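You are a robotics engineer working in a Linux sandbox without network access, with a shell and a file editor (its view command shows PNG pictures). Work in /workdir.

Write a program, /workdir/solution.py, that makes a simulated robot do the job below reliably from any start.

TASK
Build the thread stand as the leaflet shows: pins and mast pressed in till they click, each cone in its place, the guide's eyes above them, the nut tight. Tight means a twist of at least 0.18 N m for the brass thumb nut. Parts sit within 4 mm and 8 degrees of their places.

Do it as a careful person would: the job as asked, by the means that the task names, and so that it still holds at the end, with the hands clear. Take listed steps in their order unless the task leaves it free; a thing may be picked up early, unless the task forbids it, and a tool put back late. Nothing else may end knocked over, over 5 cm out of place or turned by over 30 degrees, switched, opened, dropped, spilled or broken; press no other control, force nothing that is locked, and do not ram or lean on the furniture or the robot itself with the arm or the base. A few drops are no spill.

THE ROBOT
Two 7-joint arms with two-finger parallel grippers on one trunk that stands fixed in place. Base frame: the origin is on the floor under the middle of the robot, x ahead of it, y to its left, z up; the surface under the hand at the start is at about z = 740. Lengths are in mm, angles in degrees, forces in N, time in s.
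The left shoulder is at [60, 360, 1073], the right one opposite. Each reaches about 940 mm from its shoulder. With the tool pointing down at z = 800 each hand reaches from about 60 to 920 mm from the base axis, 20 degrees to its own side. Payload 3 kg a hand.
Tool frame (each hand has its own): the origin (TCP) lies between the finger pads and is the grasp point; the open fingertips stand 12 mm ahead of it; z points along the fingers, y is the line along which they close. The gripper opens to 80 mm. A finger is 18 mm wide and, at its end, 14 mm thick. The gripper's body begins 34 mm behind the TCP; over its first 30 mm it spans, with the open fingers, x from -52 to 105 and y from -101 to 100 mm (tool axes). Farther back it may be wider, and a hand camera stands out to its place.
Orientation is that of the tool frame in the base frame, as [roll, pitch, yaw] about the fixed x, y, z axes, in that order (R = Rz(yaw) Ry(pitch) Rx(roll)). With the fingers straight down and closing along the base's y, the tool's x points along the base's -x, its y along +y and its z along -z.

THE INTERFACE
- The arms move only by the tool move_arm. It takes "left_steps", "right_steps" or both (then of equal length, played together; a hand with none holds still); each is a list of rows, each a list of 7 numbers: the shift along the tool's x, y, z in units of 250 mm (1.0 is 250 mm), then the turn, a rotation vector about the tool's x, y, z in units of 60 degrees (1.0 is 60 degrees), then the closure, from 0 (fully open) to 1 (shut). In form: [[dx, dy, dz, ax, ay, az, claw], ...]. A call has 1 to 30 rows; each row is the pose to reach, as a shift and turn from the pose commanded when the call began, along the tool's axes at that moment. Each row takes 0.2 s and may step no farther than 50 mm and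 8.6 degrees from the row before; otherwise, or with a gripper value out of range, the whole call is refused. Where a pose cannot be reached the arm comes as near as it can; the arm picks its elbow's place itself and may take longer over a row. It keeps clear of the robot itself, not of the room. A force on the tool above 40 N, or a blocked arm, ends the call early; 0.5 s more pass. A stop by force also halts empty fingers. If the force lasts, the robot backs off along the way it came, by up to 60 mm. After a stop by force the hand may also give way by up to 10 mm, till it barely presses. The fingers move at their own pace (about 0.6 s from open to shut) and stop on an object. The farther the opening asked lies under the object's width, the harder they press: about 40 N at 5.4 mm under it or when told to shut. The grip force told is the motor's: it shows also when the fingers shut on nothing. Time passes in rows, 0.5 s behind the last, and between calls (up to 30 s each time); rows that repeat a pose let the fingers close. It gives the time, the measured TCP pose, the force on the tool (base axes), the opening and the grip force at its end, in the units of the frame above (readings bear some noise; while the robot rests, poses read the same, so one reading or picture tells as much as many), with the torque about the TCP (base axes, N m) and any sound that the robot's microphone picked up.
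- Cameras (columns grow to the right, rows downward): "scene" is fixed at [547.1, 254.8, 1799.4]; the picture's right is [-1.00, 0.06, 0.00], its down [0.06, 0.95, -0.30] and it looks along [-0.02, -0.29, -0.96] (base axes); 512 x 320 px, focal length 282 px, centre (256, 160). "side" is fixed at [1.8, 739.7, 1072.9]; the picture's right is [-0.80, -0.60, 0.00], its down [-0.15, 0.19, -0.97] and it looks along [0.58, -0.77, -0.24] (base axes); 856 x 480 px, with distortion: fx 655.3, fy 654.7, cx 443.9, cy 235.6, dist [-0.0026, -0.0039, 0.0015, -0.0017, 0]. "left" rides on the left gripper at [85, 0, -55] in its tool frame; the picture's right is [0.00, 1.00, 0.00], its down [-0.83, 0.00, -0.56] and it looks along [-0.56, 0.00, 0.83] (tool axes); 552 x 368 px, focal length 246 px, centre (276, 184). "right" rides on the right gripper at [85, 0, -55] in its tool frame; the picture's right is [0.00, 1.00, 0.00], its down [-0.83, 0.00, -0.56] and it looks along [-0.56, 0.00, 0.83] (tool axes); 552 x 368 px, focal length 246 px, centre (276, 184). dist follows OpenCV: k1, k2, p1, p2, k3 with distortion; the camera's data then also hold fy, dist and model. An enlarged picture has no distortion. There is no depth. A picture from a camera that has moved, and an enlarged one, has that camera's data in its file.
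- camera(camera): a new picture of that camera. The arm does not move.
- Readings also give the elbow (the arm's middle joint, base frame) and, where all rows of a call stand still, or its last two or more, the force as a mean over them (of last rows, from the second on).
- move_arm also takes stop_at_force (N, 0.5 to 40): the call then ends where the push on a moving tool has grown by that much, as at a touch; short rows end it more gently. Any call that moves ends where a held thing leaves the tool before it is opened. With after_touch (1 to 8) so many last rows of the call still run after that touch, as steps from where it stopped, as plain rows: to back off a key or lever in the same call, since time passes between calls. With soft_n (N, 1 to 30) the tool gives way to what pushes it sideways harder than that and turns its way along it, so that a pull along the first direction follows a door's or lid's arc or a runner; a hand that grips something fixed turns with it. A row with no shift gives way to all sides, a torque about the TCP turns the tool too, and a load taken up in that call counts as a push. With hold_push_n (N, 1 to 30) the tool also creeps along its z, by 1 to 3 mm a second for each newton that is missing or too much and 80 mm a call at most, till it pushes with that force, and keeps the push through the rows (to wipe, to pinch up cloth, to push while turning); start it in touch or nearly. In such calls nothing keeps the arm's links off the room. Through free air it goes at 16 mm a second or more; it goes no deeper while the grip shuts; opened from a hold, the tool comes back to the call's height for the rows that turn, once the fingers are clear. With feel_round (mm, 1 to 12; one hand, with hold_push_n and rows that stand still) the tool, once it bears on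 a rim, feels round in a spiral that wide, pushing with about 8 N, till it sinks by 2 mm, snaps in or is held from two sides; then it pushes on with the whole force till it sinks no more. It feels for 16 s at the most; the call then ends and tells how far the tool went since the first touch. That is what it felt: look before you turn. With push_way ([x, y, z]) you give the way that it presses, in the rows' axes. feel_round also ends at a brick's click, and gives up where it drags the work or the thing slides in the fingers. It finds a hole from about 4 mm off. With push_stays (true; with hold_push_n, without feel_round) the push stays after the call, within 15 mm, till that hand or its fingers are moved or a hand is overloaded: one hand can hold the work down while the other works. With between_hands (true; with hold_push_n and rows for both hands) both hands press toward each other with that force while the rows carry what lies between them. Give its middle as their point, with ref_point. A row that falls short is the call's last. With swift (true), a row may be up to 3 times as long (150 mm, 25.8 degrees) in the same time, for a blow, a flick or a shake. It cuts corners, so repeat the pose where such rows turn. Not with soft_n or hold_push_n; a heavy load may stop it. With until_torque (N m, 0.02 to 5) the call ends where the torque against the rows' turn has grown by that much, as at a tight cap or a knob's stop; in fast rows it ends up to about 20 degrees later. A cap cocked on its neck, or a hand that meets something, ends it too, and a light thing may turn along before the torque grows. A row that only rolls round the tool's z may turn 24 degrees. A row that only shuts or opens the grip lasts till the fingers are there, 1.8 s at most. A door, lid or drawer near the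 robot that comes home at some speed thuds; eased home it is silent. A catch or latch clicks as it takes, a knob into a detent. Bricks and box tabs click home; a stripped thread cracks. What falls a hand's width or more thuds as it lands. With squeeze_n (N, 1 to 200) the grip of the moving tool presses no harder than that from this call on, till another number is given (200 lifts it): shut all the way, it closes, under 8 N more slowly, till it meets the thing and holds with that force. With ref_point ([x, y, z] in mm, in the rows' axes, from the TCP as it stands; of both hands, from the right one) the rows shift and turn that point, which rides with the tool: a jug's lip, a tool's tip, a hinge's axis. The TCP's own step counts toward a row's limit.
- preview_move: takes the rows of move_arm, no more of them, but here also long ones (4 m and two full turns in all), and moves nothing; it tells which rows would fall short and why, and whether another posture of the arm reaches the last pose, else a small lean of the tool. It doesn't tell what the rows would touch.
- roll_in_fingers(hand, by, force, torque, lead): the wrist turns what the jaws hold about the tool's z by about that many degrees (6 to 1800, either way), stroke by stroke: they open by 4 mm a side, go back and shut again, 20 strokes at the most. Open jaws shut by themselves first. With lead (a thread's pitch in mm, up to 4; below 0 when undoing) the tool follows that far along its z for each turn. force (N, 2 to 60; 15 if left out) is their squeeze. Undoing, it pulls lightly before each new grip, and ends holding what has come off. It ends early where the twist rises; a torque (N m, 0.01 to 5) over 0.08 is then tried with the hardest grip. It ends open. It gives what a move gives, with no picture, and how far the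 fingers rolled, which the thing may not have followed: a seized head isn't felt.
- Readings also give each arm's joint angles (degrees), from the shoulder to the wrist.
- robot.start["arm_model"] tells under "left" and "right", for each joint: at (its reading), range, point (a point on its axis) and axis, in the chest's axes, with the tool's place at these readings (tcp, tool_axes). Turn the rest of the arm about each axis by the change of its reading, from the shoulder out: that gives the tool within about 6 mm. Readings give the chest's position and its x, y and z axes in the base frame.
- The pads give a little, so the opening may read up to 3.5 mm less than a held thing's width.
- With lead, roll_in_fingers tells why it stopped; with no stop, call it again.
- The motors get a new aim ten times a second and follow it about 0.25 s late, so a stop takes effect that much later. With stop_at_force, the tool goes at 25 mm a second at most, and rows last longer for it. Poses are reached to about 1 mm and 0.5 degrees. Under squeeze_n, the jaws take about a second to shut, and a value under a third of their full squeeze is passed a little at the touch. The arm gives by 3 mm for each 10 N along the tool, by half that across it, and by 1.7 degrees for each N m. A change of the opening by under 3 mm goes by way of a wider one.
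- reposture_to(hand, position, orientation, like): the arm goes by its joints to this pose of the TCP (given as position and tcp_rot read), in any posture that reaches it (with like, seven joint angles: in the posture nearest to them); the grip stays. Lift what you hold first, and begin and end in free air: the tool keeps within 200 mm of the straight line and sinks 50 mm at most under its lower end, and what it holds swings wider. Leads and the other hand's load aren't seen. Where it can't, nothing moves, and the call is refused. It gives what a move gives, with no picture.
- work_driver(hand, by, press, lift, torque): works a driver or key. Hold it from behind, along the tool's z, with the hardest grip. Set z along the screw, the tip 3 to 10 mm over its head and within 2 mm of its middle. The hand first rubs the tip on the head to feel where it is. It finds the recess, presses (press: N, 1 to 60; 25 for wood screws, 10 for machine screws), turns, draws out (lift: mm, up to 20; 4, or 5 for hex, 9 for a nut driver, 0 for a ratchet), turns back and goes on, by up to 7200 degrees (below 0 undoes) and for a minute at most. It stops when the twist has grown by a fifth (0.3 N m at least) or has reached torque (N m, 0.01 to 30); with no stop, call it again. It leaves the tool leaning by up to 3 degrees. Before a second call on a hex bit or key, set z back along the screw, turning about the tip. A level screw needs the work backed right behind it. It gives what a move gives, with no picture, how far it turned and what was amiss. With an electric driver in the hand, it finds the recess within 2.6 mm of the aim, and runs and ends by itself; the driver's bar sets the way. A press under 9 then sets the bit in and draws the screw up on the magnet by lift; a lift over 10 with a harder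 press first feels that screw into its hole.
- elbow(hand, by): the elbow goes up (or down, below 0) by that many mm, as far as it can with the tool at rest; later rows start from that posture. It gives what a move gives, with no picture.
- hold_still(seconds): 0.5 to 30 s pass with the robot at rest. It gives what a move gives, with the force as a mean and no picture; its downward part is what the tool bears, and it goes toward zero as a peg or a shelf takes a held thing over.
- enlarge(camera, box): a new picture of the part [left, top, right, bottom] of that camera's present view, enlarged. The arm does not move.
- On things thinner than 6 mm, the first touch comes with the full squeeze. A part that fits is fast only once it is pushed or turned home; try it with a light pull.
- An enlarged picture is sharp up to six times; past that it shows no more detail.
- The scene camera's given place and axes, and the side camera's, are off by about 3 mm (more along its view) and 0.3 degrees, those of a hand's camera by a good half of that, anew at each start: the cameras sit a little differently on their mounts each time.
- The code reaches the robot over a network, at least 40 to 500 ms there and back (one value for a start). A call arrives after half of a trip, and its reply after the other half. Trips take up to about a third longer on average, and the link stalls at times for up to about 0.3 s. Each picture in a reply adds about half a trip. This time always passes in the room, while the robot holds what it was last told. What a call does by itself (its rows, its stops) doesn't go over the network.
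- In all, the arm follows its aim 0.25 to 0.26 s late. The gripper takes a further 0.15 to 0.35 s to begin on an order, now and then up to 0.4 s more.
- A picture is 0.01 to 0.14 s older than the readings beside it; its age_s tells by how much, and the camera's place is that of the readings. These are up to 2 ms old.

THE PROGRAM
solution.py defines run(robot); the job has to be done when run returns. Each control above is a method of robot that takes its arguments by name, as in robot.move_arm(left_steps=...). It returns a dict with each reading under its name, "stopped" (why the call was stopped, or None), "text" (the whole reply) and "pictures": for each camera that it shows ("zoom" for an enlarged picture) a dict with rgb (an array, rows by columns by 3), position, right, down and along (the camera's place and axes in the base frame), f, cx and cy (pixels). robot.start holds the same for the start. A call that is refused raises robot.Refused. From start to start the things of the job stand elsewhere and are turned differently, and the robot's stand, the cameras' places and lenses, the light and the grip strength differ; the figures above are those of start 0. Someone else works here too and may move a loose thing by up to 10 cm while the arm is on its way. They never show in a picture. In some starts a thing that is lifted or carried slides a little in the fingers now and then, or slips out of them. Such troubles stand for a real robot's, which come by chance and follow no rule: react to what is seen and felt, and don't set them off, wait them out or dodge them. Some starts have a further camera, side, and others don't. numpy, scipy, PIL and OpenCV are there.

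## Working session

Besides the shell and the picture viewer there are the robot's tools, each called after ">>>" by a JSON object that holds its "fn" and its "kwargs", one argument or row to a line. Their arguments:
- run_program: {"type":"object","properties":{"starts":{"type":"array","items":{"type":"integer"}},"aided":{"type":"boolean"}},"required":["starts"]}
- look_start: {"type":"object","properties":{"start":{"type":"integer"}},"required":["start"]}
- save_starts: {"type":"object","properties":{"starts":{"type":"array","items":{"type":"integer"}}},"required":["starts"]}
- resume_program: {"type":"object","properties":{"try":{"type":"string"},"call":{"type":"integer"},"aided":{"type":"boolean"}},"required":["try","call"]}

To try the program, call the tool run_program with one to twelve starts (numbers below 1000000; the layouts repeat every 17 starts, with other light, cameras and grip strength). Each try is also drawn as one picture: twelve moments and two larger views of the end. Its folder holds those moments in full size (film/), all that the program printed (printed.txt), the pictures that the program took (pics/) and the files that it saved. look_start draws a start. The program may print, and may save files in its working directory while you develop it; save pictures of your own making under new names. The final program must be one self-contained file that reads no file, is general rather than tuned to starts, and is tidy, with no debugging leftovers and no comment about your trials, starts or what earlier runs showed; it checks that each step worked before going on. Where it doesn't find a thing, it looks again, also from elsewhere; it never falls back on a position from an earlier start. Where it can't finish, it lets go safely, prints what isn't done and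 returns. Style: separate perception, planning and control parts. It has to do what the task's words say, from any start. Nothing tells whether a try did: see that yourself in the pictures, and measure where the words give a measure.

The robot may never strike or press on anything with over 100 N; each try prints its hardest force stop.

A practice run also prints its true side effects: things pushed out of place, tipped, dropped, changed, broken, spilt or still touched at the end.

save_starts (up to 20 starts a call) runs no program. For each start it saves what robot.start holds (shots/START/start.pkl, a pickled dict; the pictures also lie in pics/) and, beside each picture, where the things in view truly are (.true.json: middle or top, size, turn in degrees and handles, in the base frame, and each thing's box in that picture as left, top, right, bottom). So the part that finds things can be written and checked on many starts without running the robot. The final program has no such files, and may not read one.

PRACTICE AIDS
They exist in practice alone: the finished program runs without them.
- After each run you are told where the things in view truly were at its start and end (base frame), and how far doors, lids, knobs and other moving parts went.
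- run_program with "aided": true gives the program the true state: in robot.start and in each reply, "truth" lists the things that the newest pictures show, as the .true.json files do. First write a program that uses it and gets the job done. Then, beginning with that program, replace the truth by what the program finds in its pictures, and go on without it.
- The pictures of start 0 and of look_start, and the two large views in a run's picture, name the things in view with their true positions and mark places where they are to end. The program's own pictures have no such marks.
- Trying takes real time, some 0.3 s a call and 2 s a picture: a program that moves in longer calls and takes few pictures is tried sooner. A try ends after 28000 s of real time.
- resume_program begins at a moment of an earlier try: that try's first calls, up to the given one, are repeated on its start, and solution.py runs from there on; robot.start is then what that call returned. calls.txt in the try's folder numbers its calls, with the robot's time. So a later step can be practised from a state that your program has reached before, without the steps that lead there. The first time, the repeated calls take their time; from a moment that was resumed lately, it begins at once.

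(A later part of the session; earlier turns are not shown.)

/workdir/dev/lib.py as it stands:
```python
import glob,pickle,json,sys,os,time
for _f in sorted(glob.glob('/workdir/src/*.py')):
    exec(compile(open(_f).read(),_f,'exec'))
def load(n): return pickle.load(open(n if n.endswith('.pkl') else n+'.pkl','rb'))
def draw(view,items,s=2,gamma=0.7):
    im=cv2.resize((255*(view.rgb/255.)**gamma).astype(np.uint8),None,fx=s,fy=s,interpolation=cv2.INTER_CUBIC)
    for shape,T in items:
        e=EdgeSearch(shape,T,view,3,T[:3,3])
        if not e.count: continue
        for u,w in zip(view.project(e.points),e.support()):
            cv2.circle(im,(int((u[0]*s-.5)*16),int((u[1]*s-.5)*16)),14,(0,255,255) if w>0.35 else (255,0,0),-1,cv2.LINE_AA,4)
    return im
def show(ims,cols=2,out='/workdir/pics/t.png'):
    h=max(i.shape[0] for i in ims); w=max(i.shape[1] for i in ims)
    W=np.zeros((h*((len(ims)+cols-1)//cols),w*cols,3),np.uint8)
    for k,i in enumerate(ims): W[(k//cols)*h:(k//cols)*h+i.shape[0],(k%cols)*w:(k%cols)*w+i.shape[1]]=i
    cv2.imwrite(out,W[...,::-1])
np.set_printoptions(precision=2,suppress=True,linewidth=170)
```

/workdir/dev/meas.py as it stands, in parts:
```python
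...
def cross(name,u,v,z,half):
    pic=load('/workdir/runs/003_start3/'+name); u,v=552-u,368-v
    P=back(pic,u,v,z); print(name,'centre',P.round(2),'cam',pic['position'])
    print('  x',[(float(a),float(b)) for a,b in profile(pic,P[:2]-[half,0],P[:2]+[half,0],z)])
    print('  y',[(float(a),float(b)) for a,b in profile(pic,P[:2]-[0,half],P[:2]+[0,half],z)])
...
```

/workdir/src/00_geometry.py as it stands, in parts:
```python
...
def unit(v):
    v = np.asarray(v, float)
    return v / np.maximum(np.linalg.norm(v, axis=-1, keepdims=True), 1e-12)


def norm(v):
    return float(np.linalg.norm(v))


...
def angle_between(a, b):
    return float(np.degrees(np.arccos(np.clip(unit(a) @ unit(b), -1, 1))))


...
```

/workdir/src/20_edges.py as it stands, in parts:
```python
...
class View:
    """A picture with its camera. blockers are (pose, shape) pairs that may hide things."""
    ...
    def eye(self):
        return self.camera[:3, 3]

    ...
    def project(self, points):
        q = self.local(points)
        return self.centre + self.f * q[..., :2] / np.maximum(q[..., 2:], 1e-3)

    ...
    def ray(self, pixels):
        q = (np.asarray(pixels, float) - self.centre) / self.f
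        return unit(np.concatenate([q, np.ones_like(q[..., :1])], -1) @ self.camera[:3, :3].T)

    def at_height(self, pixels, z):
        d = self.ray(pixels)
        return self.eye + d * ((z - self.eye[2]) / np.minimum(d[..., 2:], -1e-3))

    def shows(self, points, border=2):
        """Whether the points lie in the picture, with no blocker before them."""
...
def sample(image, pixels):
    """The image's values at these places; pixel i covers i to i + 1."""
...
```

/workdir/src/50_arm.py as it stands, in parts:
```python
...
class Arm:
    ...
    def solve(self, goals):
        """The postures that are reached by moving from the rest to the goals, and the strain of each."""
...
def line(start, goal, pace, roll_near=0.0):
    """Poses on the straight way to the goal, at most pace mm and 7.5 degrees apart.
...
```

```bash
cd /workdir
cat > dev/mosaic.py <<'EOF'
exec(open('/workdir/dev/lib.py').read())
def mosaic(views,z,xs=(200,1000),ys=(-600,650),s=1.0):
    x,y=np.meshgrid(np.arange(xs[1],xs[0],-1/s),np.arange(ys[1],ys[0],-1/s),indexing='ij')
    P=np.stack([x,y,0*x+z],-1); out=np.zeros(P.shape,np.uint8); best=np.full(x.shape,1e9)
    for v in views:
        ok=v.shows(P); d=np.where(ok,np.linalg.norm(P-v.eye,axis=-1),1e9); m=d<best
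        out[m]=sample(v.rgb,v.project(P))[m]; best=np.minimum(best,d)
    return out
if __name__=='__main__':
    ims=[]
    for s in map(int,sys.argv[1:]):
        d=load(f'/workdir/data/survey{s}')
        t=json.load(open(f'/workdir/shots/{s}/pics/000_scene.true.json'))['things']
        m=[o for o in t if 'mast' in o['name']]
        o=np.array(m[0]['centre'][:2])-[378,144] if m else np.zeros(2)
        ims.append(mosaic([View(v['pic']) for k,v in enumerate(d['views']) if k%6<4],749,(250+o[0],950+o[0]),(-700+o[1],550+o[1]),0.44))
    show(ims,3)
EOF
python3 dev/mosaic.py 0 1 2 3 4 5 6 7 8 9 10 11 12 13 14
```

```text
(no output)
```

View /workdir/pics/t.png

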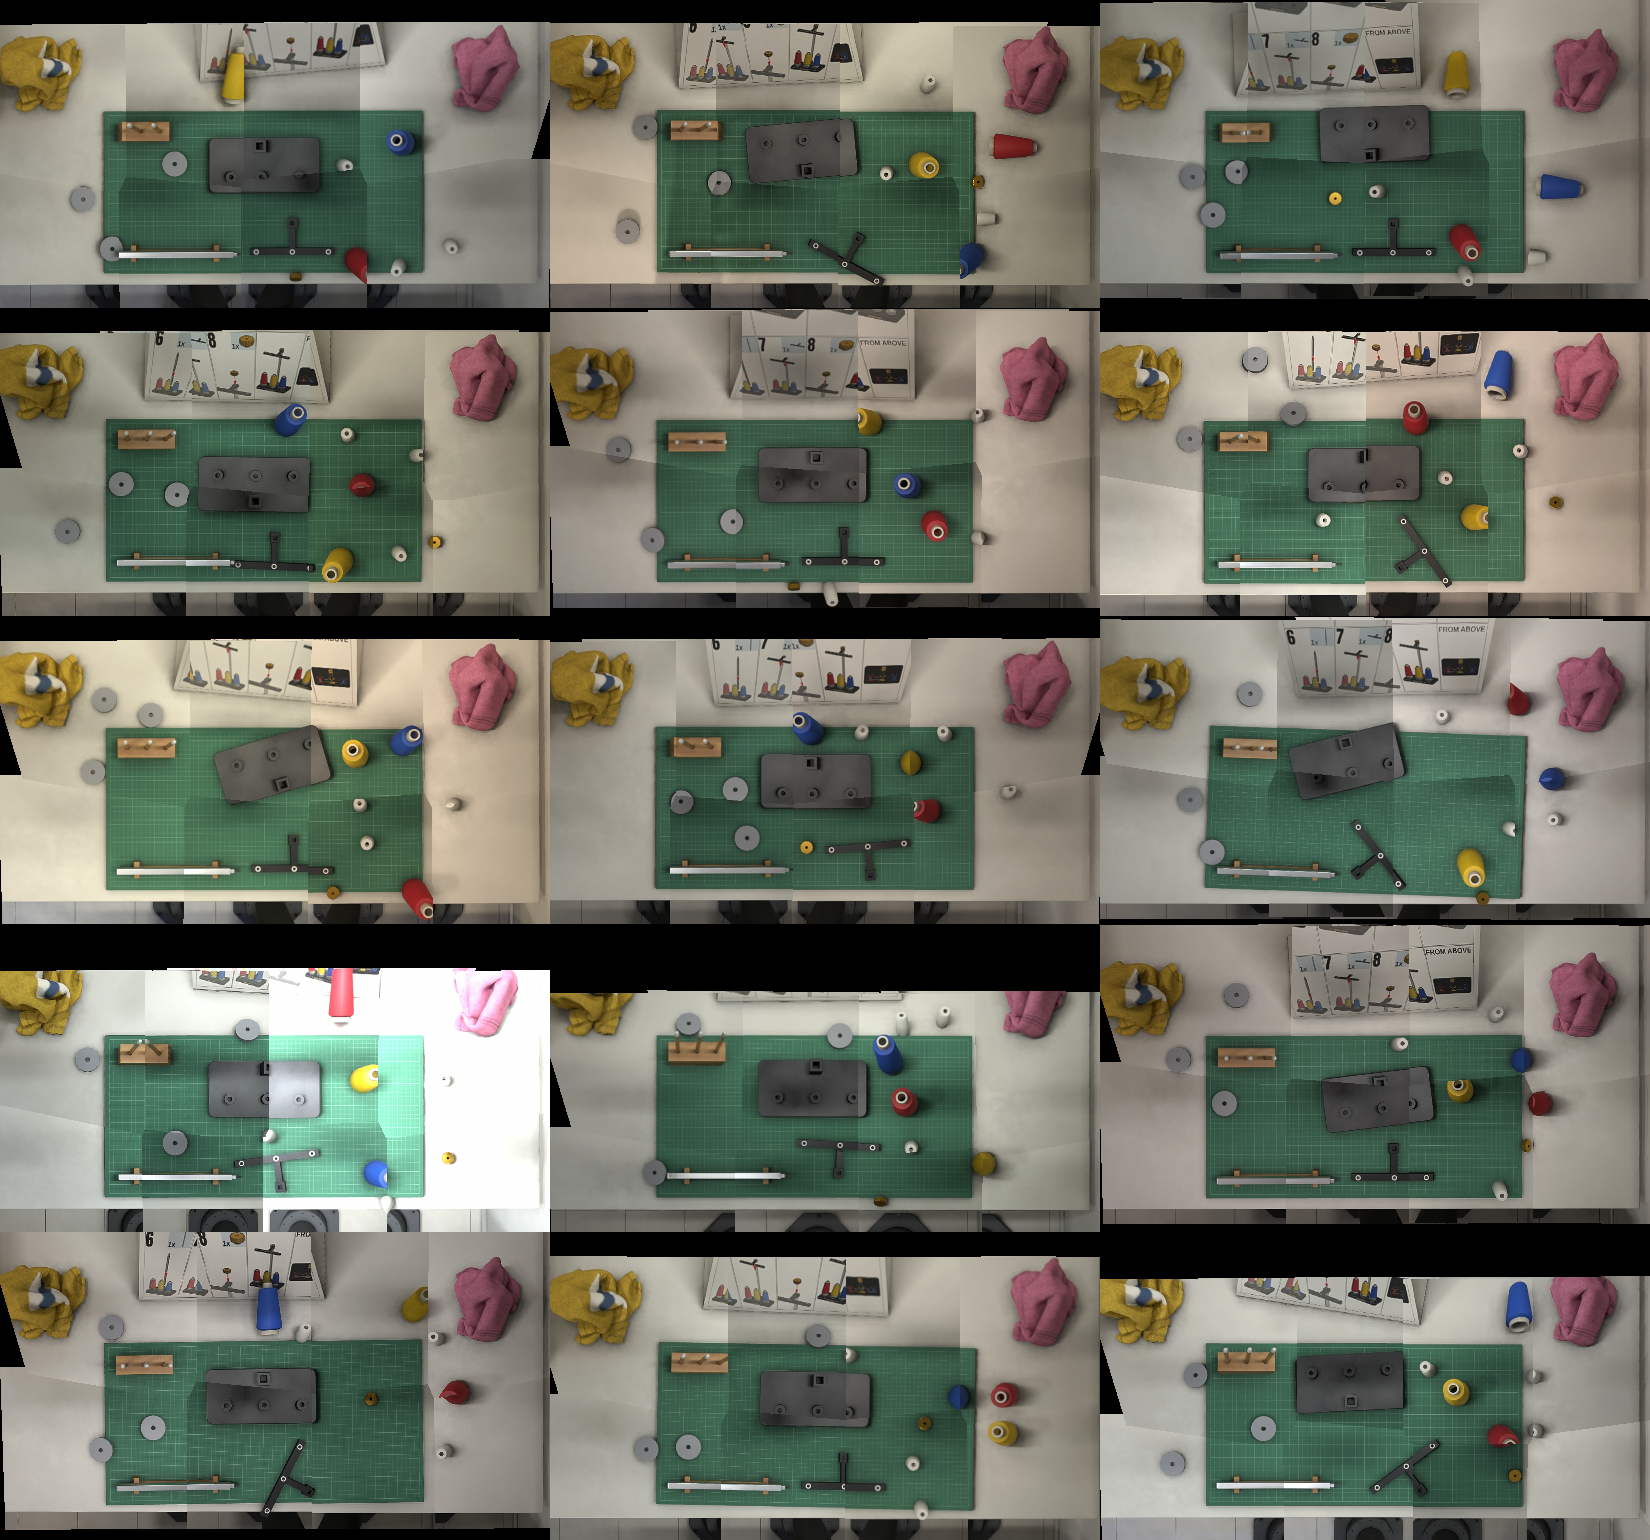

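```bash
cd /workdir
cat > dev/sv2.py <<'EOF'
exec(open('/workdir/dev/lib.py').read())
d=load('/workdir/data/survey9'); ims=[d['views'][k]['pic']['rgb'][::-1,::-1] for k in (2,6,7,8,9,10)]
show(ims,3)
for s in range(17):
    d=load(f'/workdir/data/survey{s}'); print(s,[np.median(d['views'][k]['pic']['rgb'].reshape(-1,3),0).astype(int).tolist() for k in (1,7)], d['start']['left_opening'])
EOF
python3 dev/sv2.py
```

```text
0 [[148, 130, 111], [136, 130, 123]] 80.1
1 [[141, 128, 111], [120, 111, 96]] 80.0
2 [[127, 120, 109], [132, 123, 111]] 80.0
3 [[127, 122, 111], [134, 125, 108]] 79.8
4 [[134, 122, 110], [137, 122, 110]] 80.1
5 [[147, 135, 121], [156, 137, 123]] 80.2
6 [[168, 150, 131], [170, 153, 133]] 80.0
7 [[132, 116, 96], [129, 118, 105]] 79.9
8 [[144, 137, 128], [140, 131, 124]] 80.1
9 [[158, 155, 143], [254, 254, 254]] 79.9
10 [[100, 112, 87], [137, 135, 124]] 80.1
11 [[127, 116, 107], [128, 121, 113]] 80.0
12 [[152, 144, 134], [124, 118, 110]] 80.0
13 [[148, 135, 119], [132, 125, 114]] 79.9
14 [[139, 130, 105], [135, 132, 126]] 79.9
15 [[123, 112, 96], [129, 125, 114]] 79.8
16 [[149, 135, 118], [128, 120, 107]] 80.1
```

View /workdir/pics/t.png

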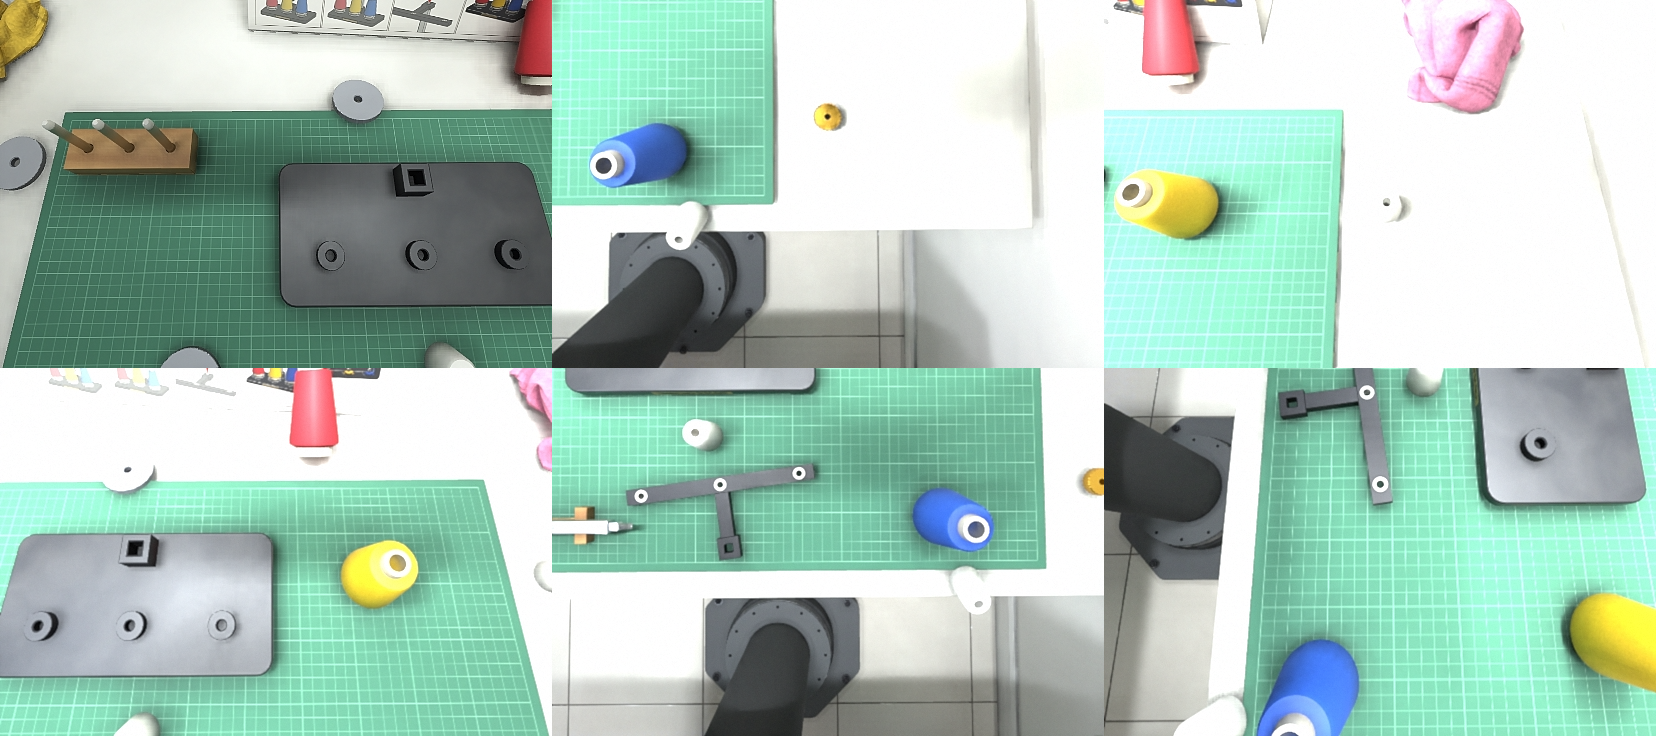

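>>> {"fn": "save_starts", "kwargs": {
  "starts": [26,43,60,17,18,19,20,21,22,23,24,25,27,28,29,30,31,32,33,34]
}}

```text
shots/26: start.pkl, pics/000_scene.true.json, pics/000_right.true.json, pics/000_left.true.json, pics/000_side.true.json
shots/43: start.pkl, pics/000_scene.true.json, pics/000_right.true.json, pics/000_left.true.json, pics/000_side.true.json
shots/60: start.pkl, pics/000_scene.true.json, pics/000_right.true.json, pics/000_left.true.json, pics/000_side.true.json
shots/17: start.pkl, pics/000_scene.true.json, pics/000_right.true.json, pics/000_left.true.json, pics/000_side.true.json
shots/18: start.pkl, pics/000_scene.true.json, pics/000_right.true.json, pics/000_left.true.json, pics/000_side.true.json
shots/19: start.pkl, pics/000_scene.true.json, pics/000_right.true.json, pics/000_left.true.json, pics/000_side.true.json
shots/20: start.pkl, pics/000_scene.true.json, pics/000_right.true.json, pics/000_left.true.json, pics/000_side.true.json
shots/21: start.pkl, pics/000_scene.true.json, pics/000_right.true.json, pics/000_left.true.json, pics/000_side.true.json
shots/22: start.pkl, pics/000_scene.true.json, pics/000_right.true.json, pics/000_left.true.json, pics/000_side.true.json
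shots/23: start.pkl, pics/000_scene.true.json, pics/000_right.true.json, pics/000_left.true.json, pics/000_side.true.json
shots/24: start.pkl, pics/000_scene.true.json, pics/000_right.true.json, pics/000_left.true.json, pics/000_side.true.json
shots/25: start.pkl, pics/000_scene.true.json, pics/000_right.true.json, pics/000_left.true.json, pics/000_side.true.json
shots/27: start.pkl, pics/000_scene.true.json, pics/000_right.true.json, pics/000_left.true.json, pics/000_side.true.json
shots/28: start.pkl, pics/000_scene.true.json, pics/000_right.true.json, pics/000_left.true.json, pics/000_side.true.json
shots/29: start.pkl, pics/000_scene.true.json, pics/000_right.true.json, pics/000_left.true.json, pics/000_side.true.json
shots/30: start.pkl, pics/000_scene.true.json, pics/000_right.true.json, pics/000_left.true.json, pics/000_side.true.json
shots/31: start.pkl, pics/000_scene.true.json, pics/000_right.true.json, pics/000_left.true.json, pics/000_side.true.json
shots/32: start.pkl, pics/000_scene.true.json, pics/000_right.true.json, pics/000_left.true.json, pics/000_side.true.json
shots/33: start.pkl, pics/000_scene.true.json, pics/000_right.true.json, pics/000_left.true.json, pics/000_side.true.json
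shots/34: start.pkl, pics/000_scene.true.json, pics/000_right.true.json, pics/000_left.true.json, pics/000_side.true.json
```

```bash
cd /workdir && cat > dev/expo.py <<'EOF'
exec(open('/workdir/dev/lib.py').read())
ims=[]
for s in sorted(map(int,os.listdir('/workdir/shots'))):
    st=load(f'/workdir/shots/{s}/start'); o=[]
    for c in ('left','right'):
        im=st['pictures'][c]['rgb'].astype(float); g=(im[...,1]>1.2*im[...,0])&(im[...,1]>1.05*im[...,2])&(im[...,1]>30)
        o.append((np.median(im[g],0).astype(int).tolist(), round((im.min(-1)>250).mean(),2)))
    print(s,o,end=' | ' if s%2==0 else '\n')
    if s in (9,26,43,60): ims.append(st['pictures']['right']['rgb'][::-1,::-1])
show(ims,4)
EOF
python3 dev/expo.py
```

```text
0 [([71, 114, 89], np.float64(0.0)), ([57, 94, 76], np.float64(0.0))] | 1 [([68, 106, 80], np.float64(0.0)), ([66, 103, 75], np.float64(0.0))]
2 [([47, 76, 61], np.float64(0.0)), ([55, 87, 68], np.float64(0.0))] | 3 [([57, 95, 73], np.float64(0.0)), ([52, 83, 60], np.float64(0.0))]
4 [([54, 83, 65], np.float64(0.0)), ([57, 85, 65], np.float64(0.0))] | 5 [([80, 125, 97], np.float64(0.0)), ([65, 96, 72], np.float64(0.0))]
6 [([74, 115, 84], np.float64(0.0)), ([70, 104, 75], np.float64(0.0))] | 7 [([61, 95, 75], np.float64(0.0)), ([69, 105, 82], np.float64(0.0))]
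8 [([56, 92, 74], np.float64(0.0)), ([69, 109, 89], np.float64(0.0))] | 9 [([68, 115, 94], np.float64(0.0)), ([150, 242, 204], np.float64(0.51))]
10 [([57, 92, 74], np.float64(0.0)), ([53, 88, 69], np.float64(0.0))] | 11 [([52, 82, 66], np.float64(0.0)), ([58, 93, 74], np.float64(0.0))]
12 [([59, 96, 77], np.float64(0.0)), ([52, 86, 69], np.float64(0.0))] | 13 [([58, 95, 75], np.float64(0.0)), ([58, 91, 71], np.float64(0.0))]
14 [([68, 112, 90], np.float64(0.0)), ([58, 96, 77], np.float64(0.0))] | 15 [([57, 87, 67], np.float64(0.0)), ([59, 96, 76], np.float64(0.0))]
16 [([70, 111, 85], np.float64(0.0)), ([61, 98, 74], np.float64(0.0))] | 17 [([63, 101, 83], np.float64(0.0)), ([58, 90, 71], np.float64(0.0))]
18 [([63, 101, 82], np.float64(0.0)), ([55, 93, 78], np.float64(0.0))] | 19 [([60, 86, 64], np.float64(0.0)), ([83, 135, 105], np.float64(0.0))]
20 [([56, 85, 68], np.float64(0.0)), ([52, 83, 65], np.float64(0.0))] | 21 [([51, 81, 64], np.float64(0.0)), ([54, 86, 68], np.float64(0.0))]
22 [([60, 98, 80], np.float64(0.0)), ([67, 109, 88], np.float64(0.0))] | 23 [([68, 105, 83], np.float64(0.0)), ([74, 118, 94], np.float64(0.0))]
24 [([43, 70, 52], np.float64(0.0)), ([64, 102, 79], np.float64(0.0))] | 25 [([66, 111, 91], np.float64(0.0)), ([55, 90, 73], np.float64(0.0))]
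26 [([80, 128, 104], np.float64(0.01)), ([69, 109, 87], np.float64(0.0))] | 27 [([74, 116, 93], np.float64(0.01)), ([62, 93, 71], np.float64(0.0))]
28 [([53, 85, 67], np.float64(0.0)), ([57, 86, 66], np.float64(0.0))] | 29 [([54, 82, 61], np.float64(0.0)), ([60, 81, 56], np.float64(0.0))]
30 [([41, 65, 48], np.float64(0.0)), ([55, 87, 67], np.float64(0.0))] | 31 [([66, 104, 81], np.float64(0.0)), ([58, 90, 70], np.float64(0.0))]
32 [([71, 111, 92], np.float64(0.0)), ([60, 100, 84], np.float64(0.0))] | 33 [([48, 74, 58], np.float64(0.0)), ([54, 85, 68], np.float64(0.0))]
34 [([48, 81, 63], np.float64(0.0)), ([56, 92, 71], np.float64(0.0))] | 43 [([73, 110, 85], np.float64(0.0)), ([61, 99, 78], np.float64(0.0))]
60 [([55, 88, 66], np.float64(0.0)), ([64, 95, 69], np.float64(0.0))] | 
```

```bash
cd /workdir && cat > dev/t_mat.py <<'EOF'
exec(open('/workdir/dev/lib.py').read())
d=load('/workdir/data/survey7'); V=[View(v['pic']) for v in d['views']]
def rect(v,c,half,s=4,z=749):
    x,y=np.meshgrid(np.arange(half,-half,-1/s)+c[0],np.arange(half,-half,-1/s)+c[1],indexing='ij')
    im=sample(v.rgb,v.project(np.stack([x,y,0*x+z],-1))).copy()
    im=(255*(im/255.)**.6).astype(np.uint8)
    for k in range(-half,half,10):
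        cv2.line(im,(0,(half-k)*s),(6,(half-k)*s),(255,0,0)); cv2.line(im,((half-k)*s,0),((half-k)*s,6),(255,0,0))
    return im
show([rect(V[0],(350,280),50),rect(V[1],(660,280),50),rect(V[6],(350,-370),50),rect(V[7],(660,-370),50)],4)
EOF
python3 dev/t_mat.py
```

```text
(no output)
```

View /workdir/pics/t.png

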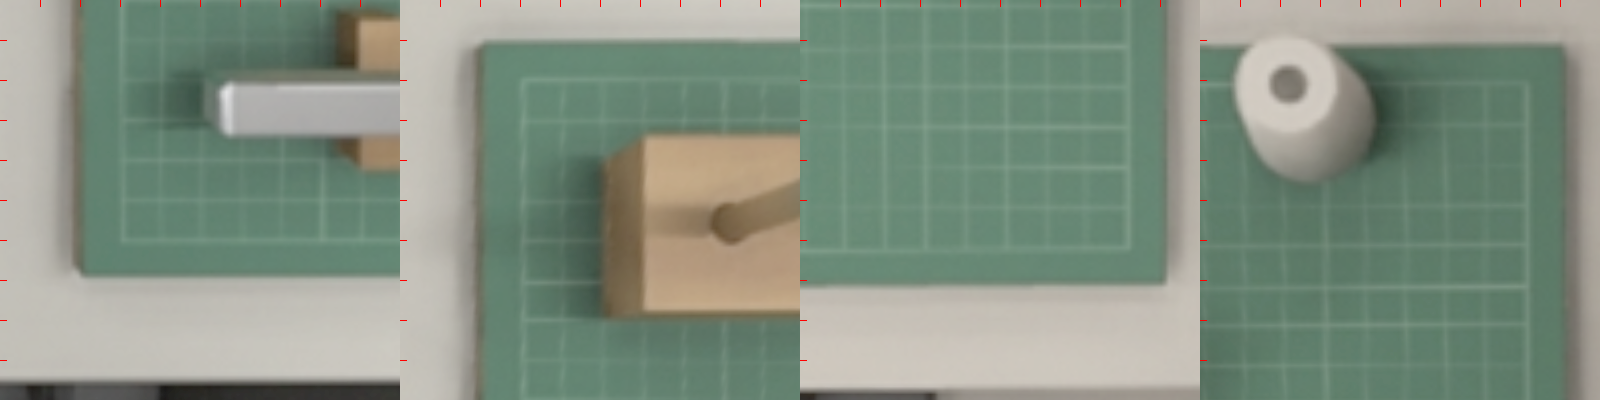

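```bash
cd /workdir && cat > dev/t_leaf.py <<'EOF'
exec(open('/workdir/dev/lib.py').read())
st=load('/workdir/shots/4/start')
ims=[cv2.resize(st['pictures'][c]['rgb'],None,fx=1.5,fy=1.5,interpolation=cv2.INTER_CUBIC) for c in ('left','right','scene')]+[st['pictures']['side']['rgb']]
show(ims,2)
print([i.shape for i in ims])
EOF
python3 dev/t_leaf.py
```

```text
[(552, 828, 3), (552, 828, 3), (480, 768, 3), (480, 856, 3)]
```

View /workdir/pics/t.png

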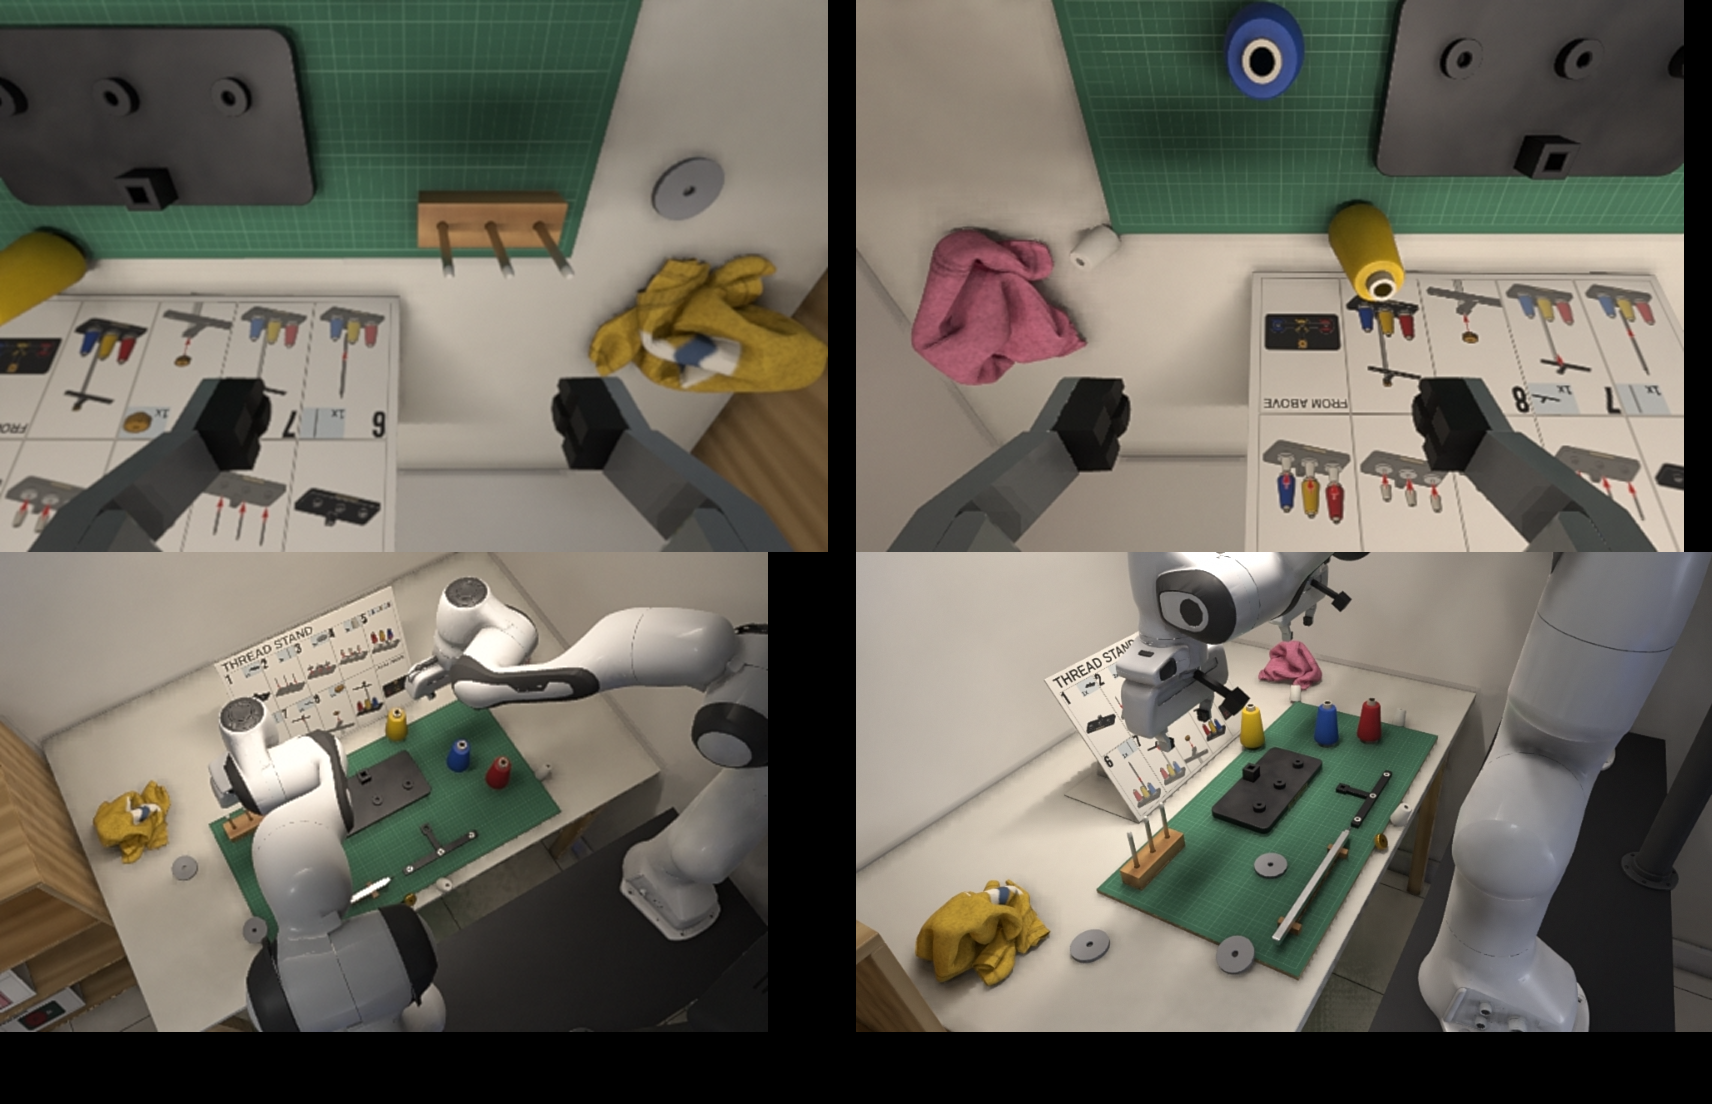

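```bash
cd /workdir && cat > dev/t_leaf2.py <<'EOF'
exec(open('/workdir/dev/lib.py').read())
st=load('/workdir/shots/4/start'); V={c:View(p) for c,p in st['pictures'].items()}
def tri(*obs):
    A=np.zeros((3,3)); b=np.zeros(3)
    for c,u in obs:
        d=V[c].ray(np.array(u,float)); M=np.eye(3)-np.outer(d,d); A+=M; b+=M@V[c].eye
    return np.linalg.solve(A,b)
bl=tri(('left',(266,197.3)),('right',(529.3,182.7))); print('bl',bl,V['left'].at_height(np.array([266,197.3]),745))
br=V['right'].at_height(np.array([264.7,181.3]),bl[2]); print('br',br,norm(br-bl))
tl=tri(('scene',(142.7,72.7)),('side',(188,126))); print('tl',tl,norm(tl-bl),angle_between(tl-bl,Z))
print('tr',V['scene'].at_height(np.array([260.7,22.7]),tl[2]))
n=unit(np.cross(br-bl,tl-bl)); ex=unit(br-bl); ey=np.cross(n,ex)
ims=[]
for c in ('left','right'):
    a,b=np.meshgrid(np.arange(-20,440,.6),np.arange(320,-20,-.6))
    P=bl+a[...,None]*ex+b[...,None]*ey
    im=sample(V[c].rgb,V[c].project(P)).copy(); im[~V[c].shows(P)]=0
    for k in range(0,440,20):
        cv2.line(im,(int((k+20)/.6),im.shape[0]-8),(int((k+20)/.6),im.shape[0]),(255,0,0)); cv2.line(im,(0,int((320-k)/.6)),(8,int((320-k)/.6)),(255,0,0))
    ims.append(im)
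show(ims,2)
EOF
python3 dev/t_leaf2.py
```

```text
bl [697.   290.72 742.5 ] [695.04 290.85 745.  ]
br [ 695.48 -127.07  742.5 ] 417.79435280721367
tl [ 852.39  289.71 1005.71] 305.65536802861345 30.555292347905002
tr [ 837.21 -125.41 1005.71]
```

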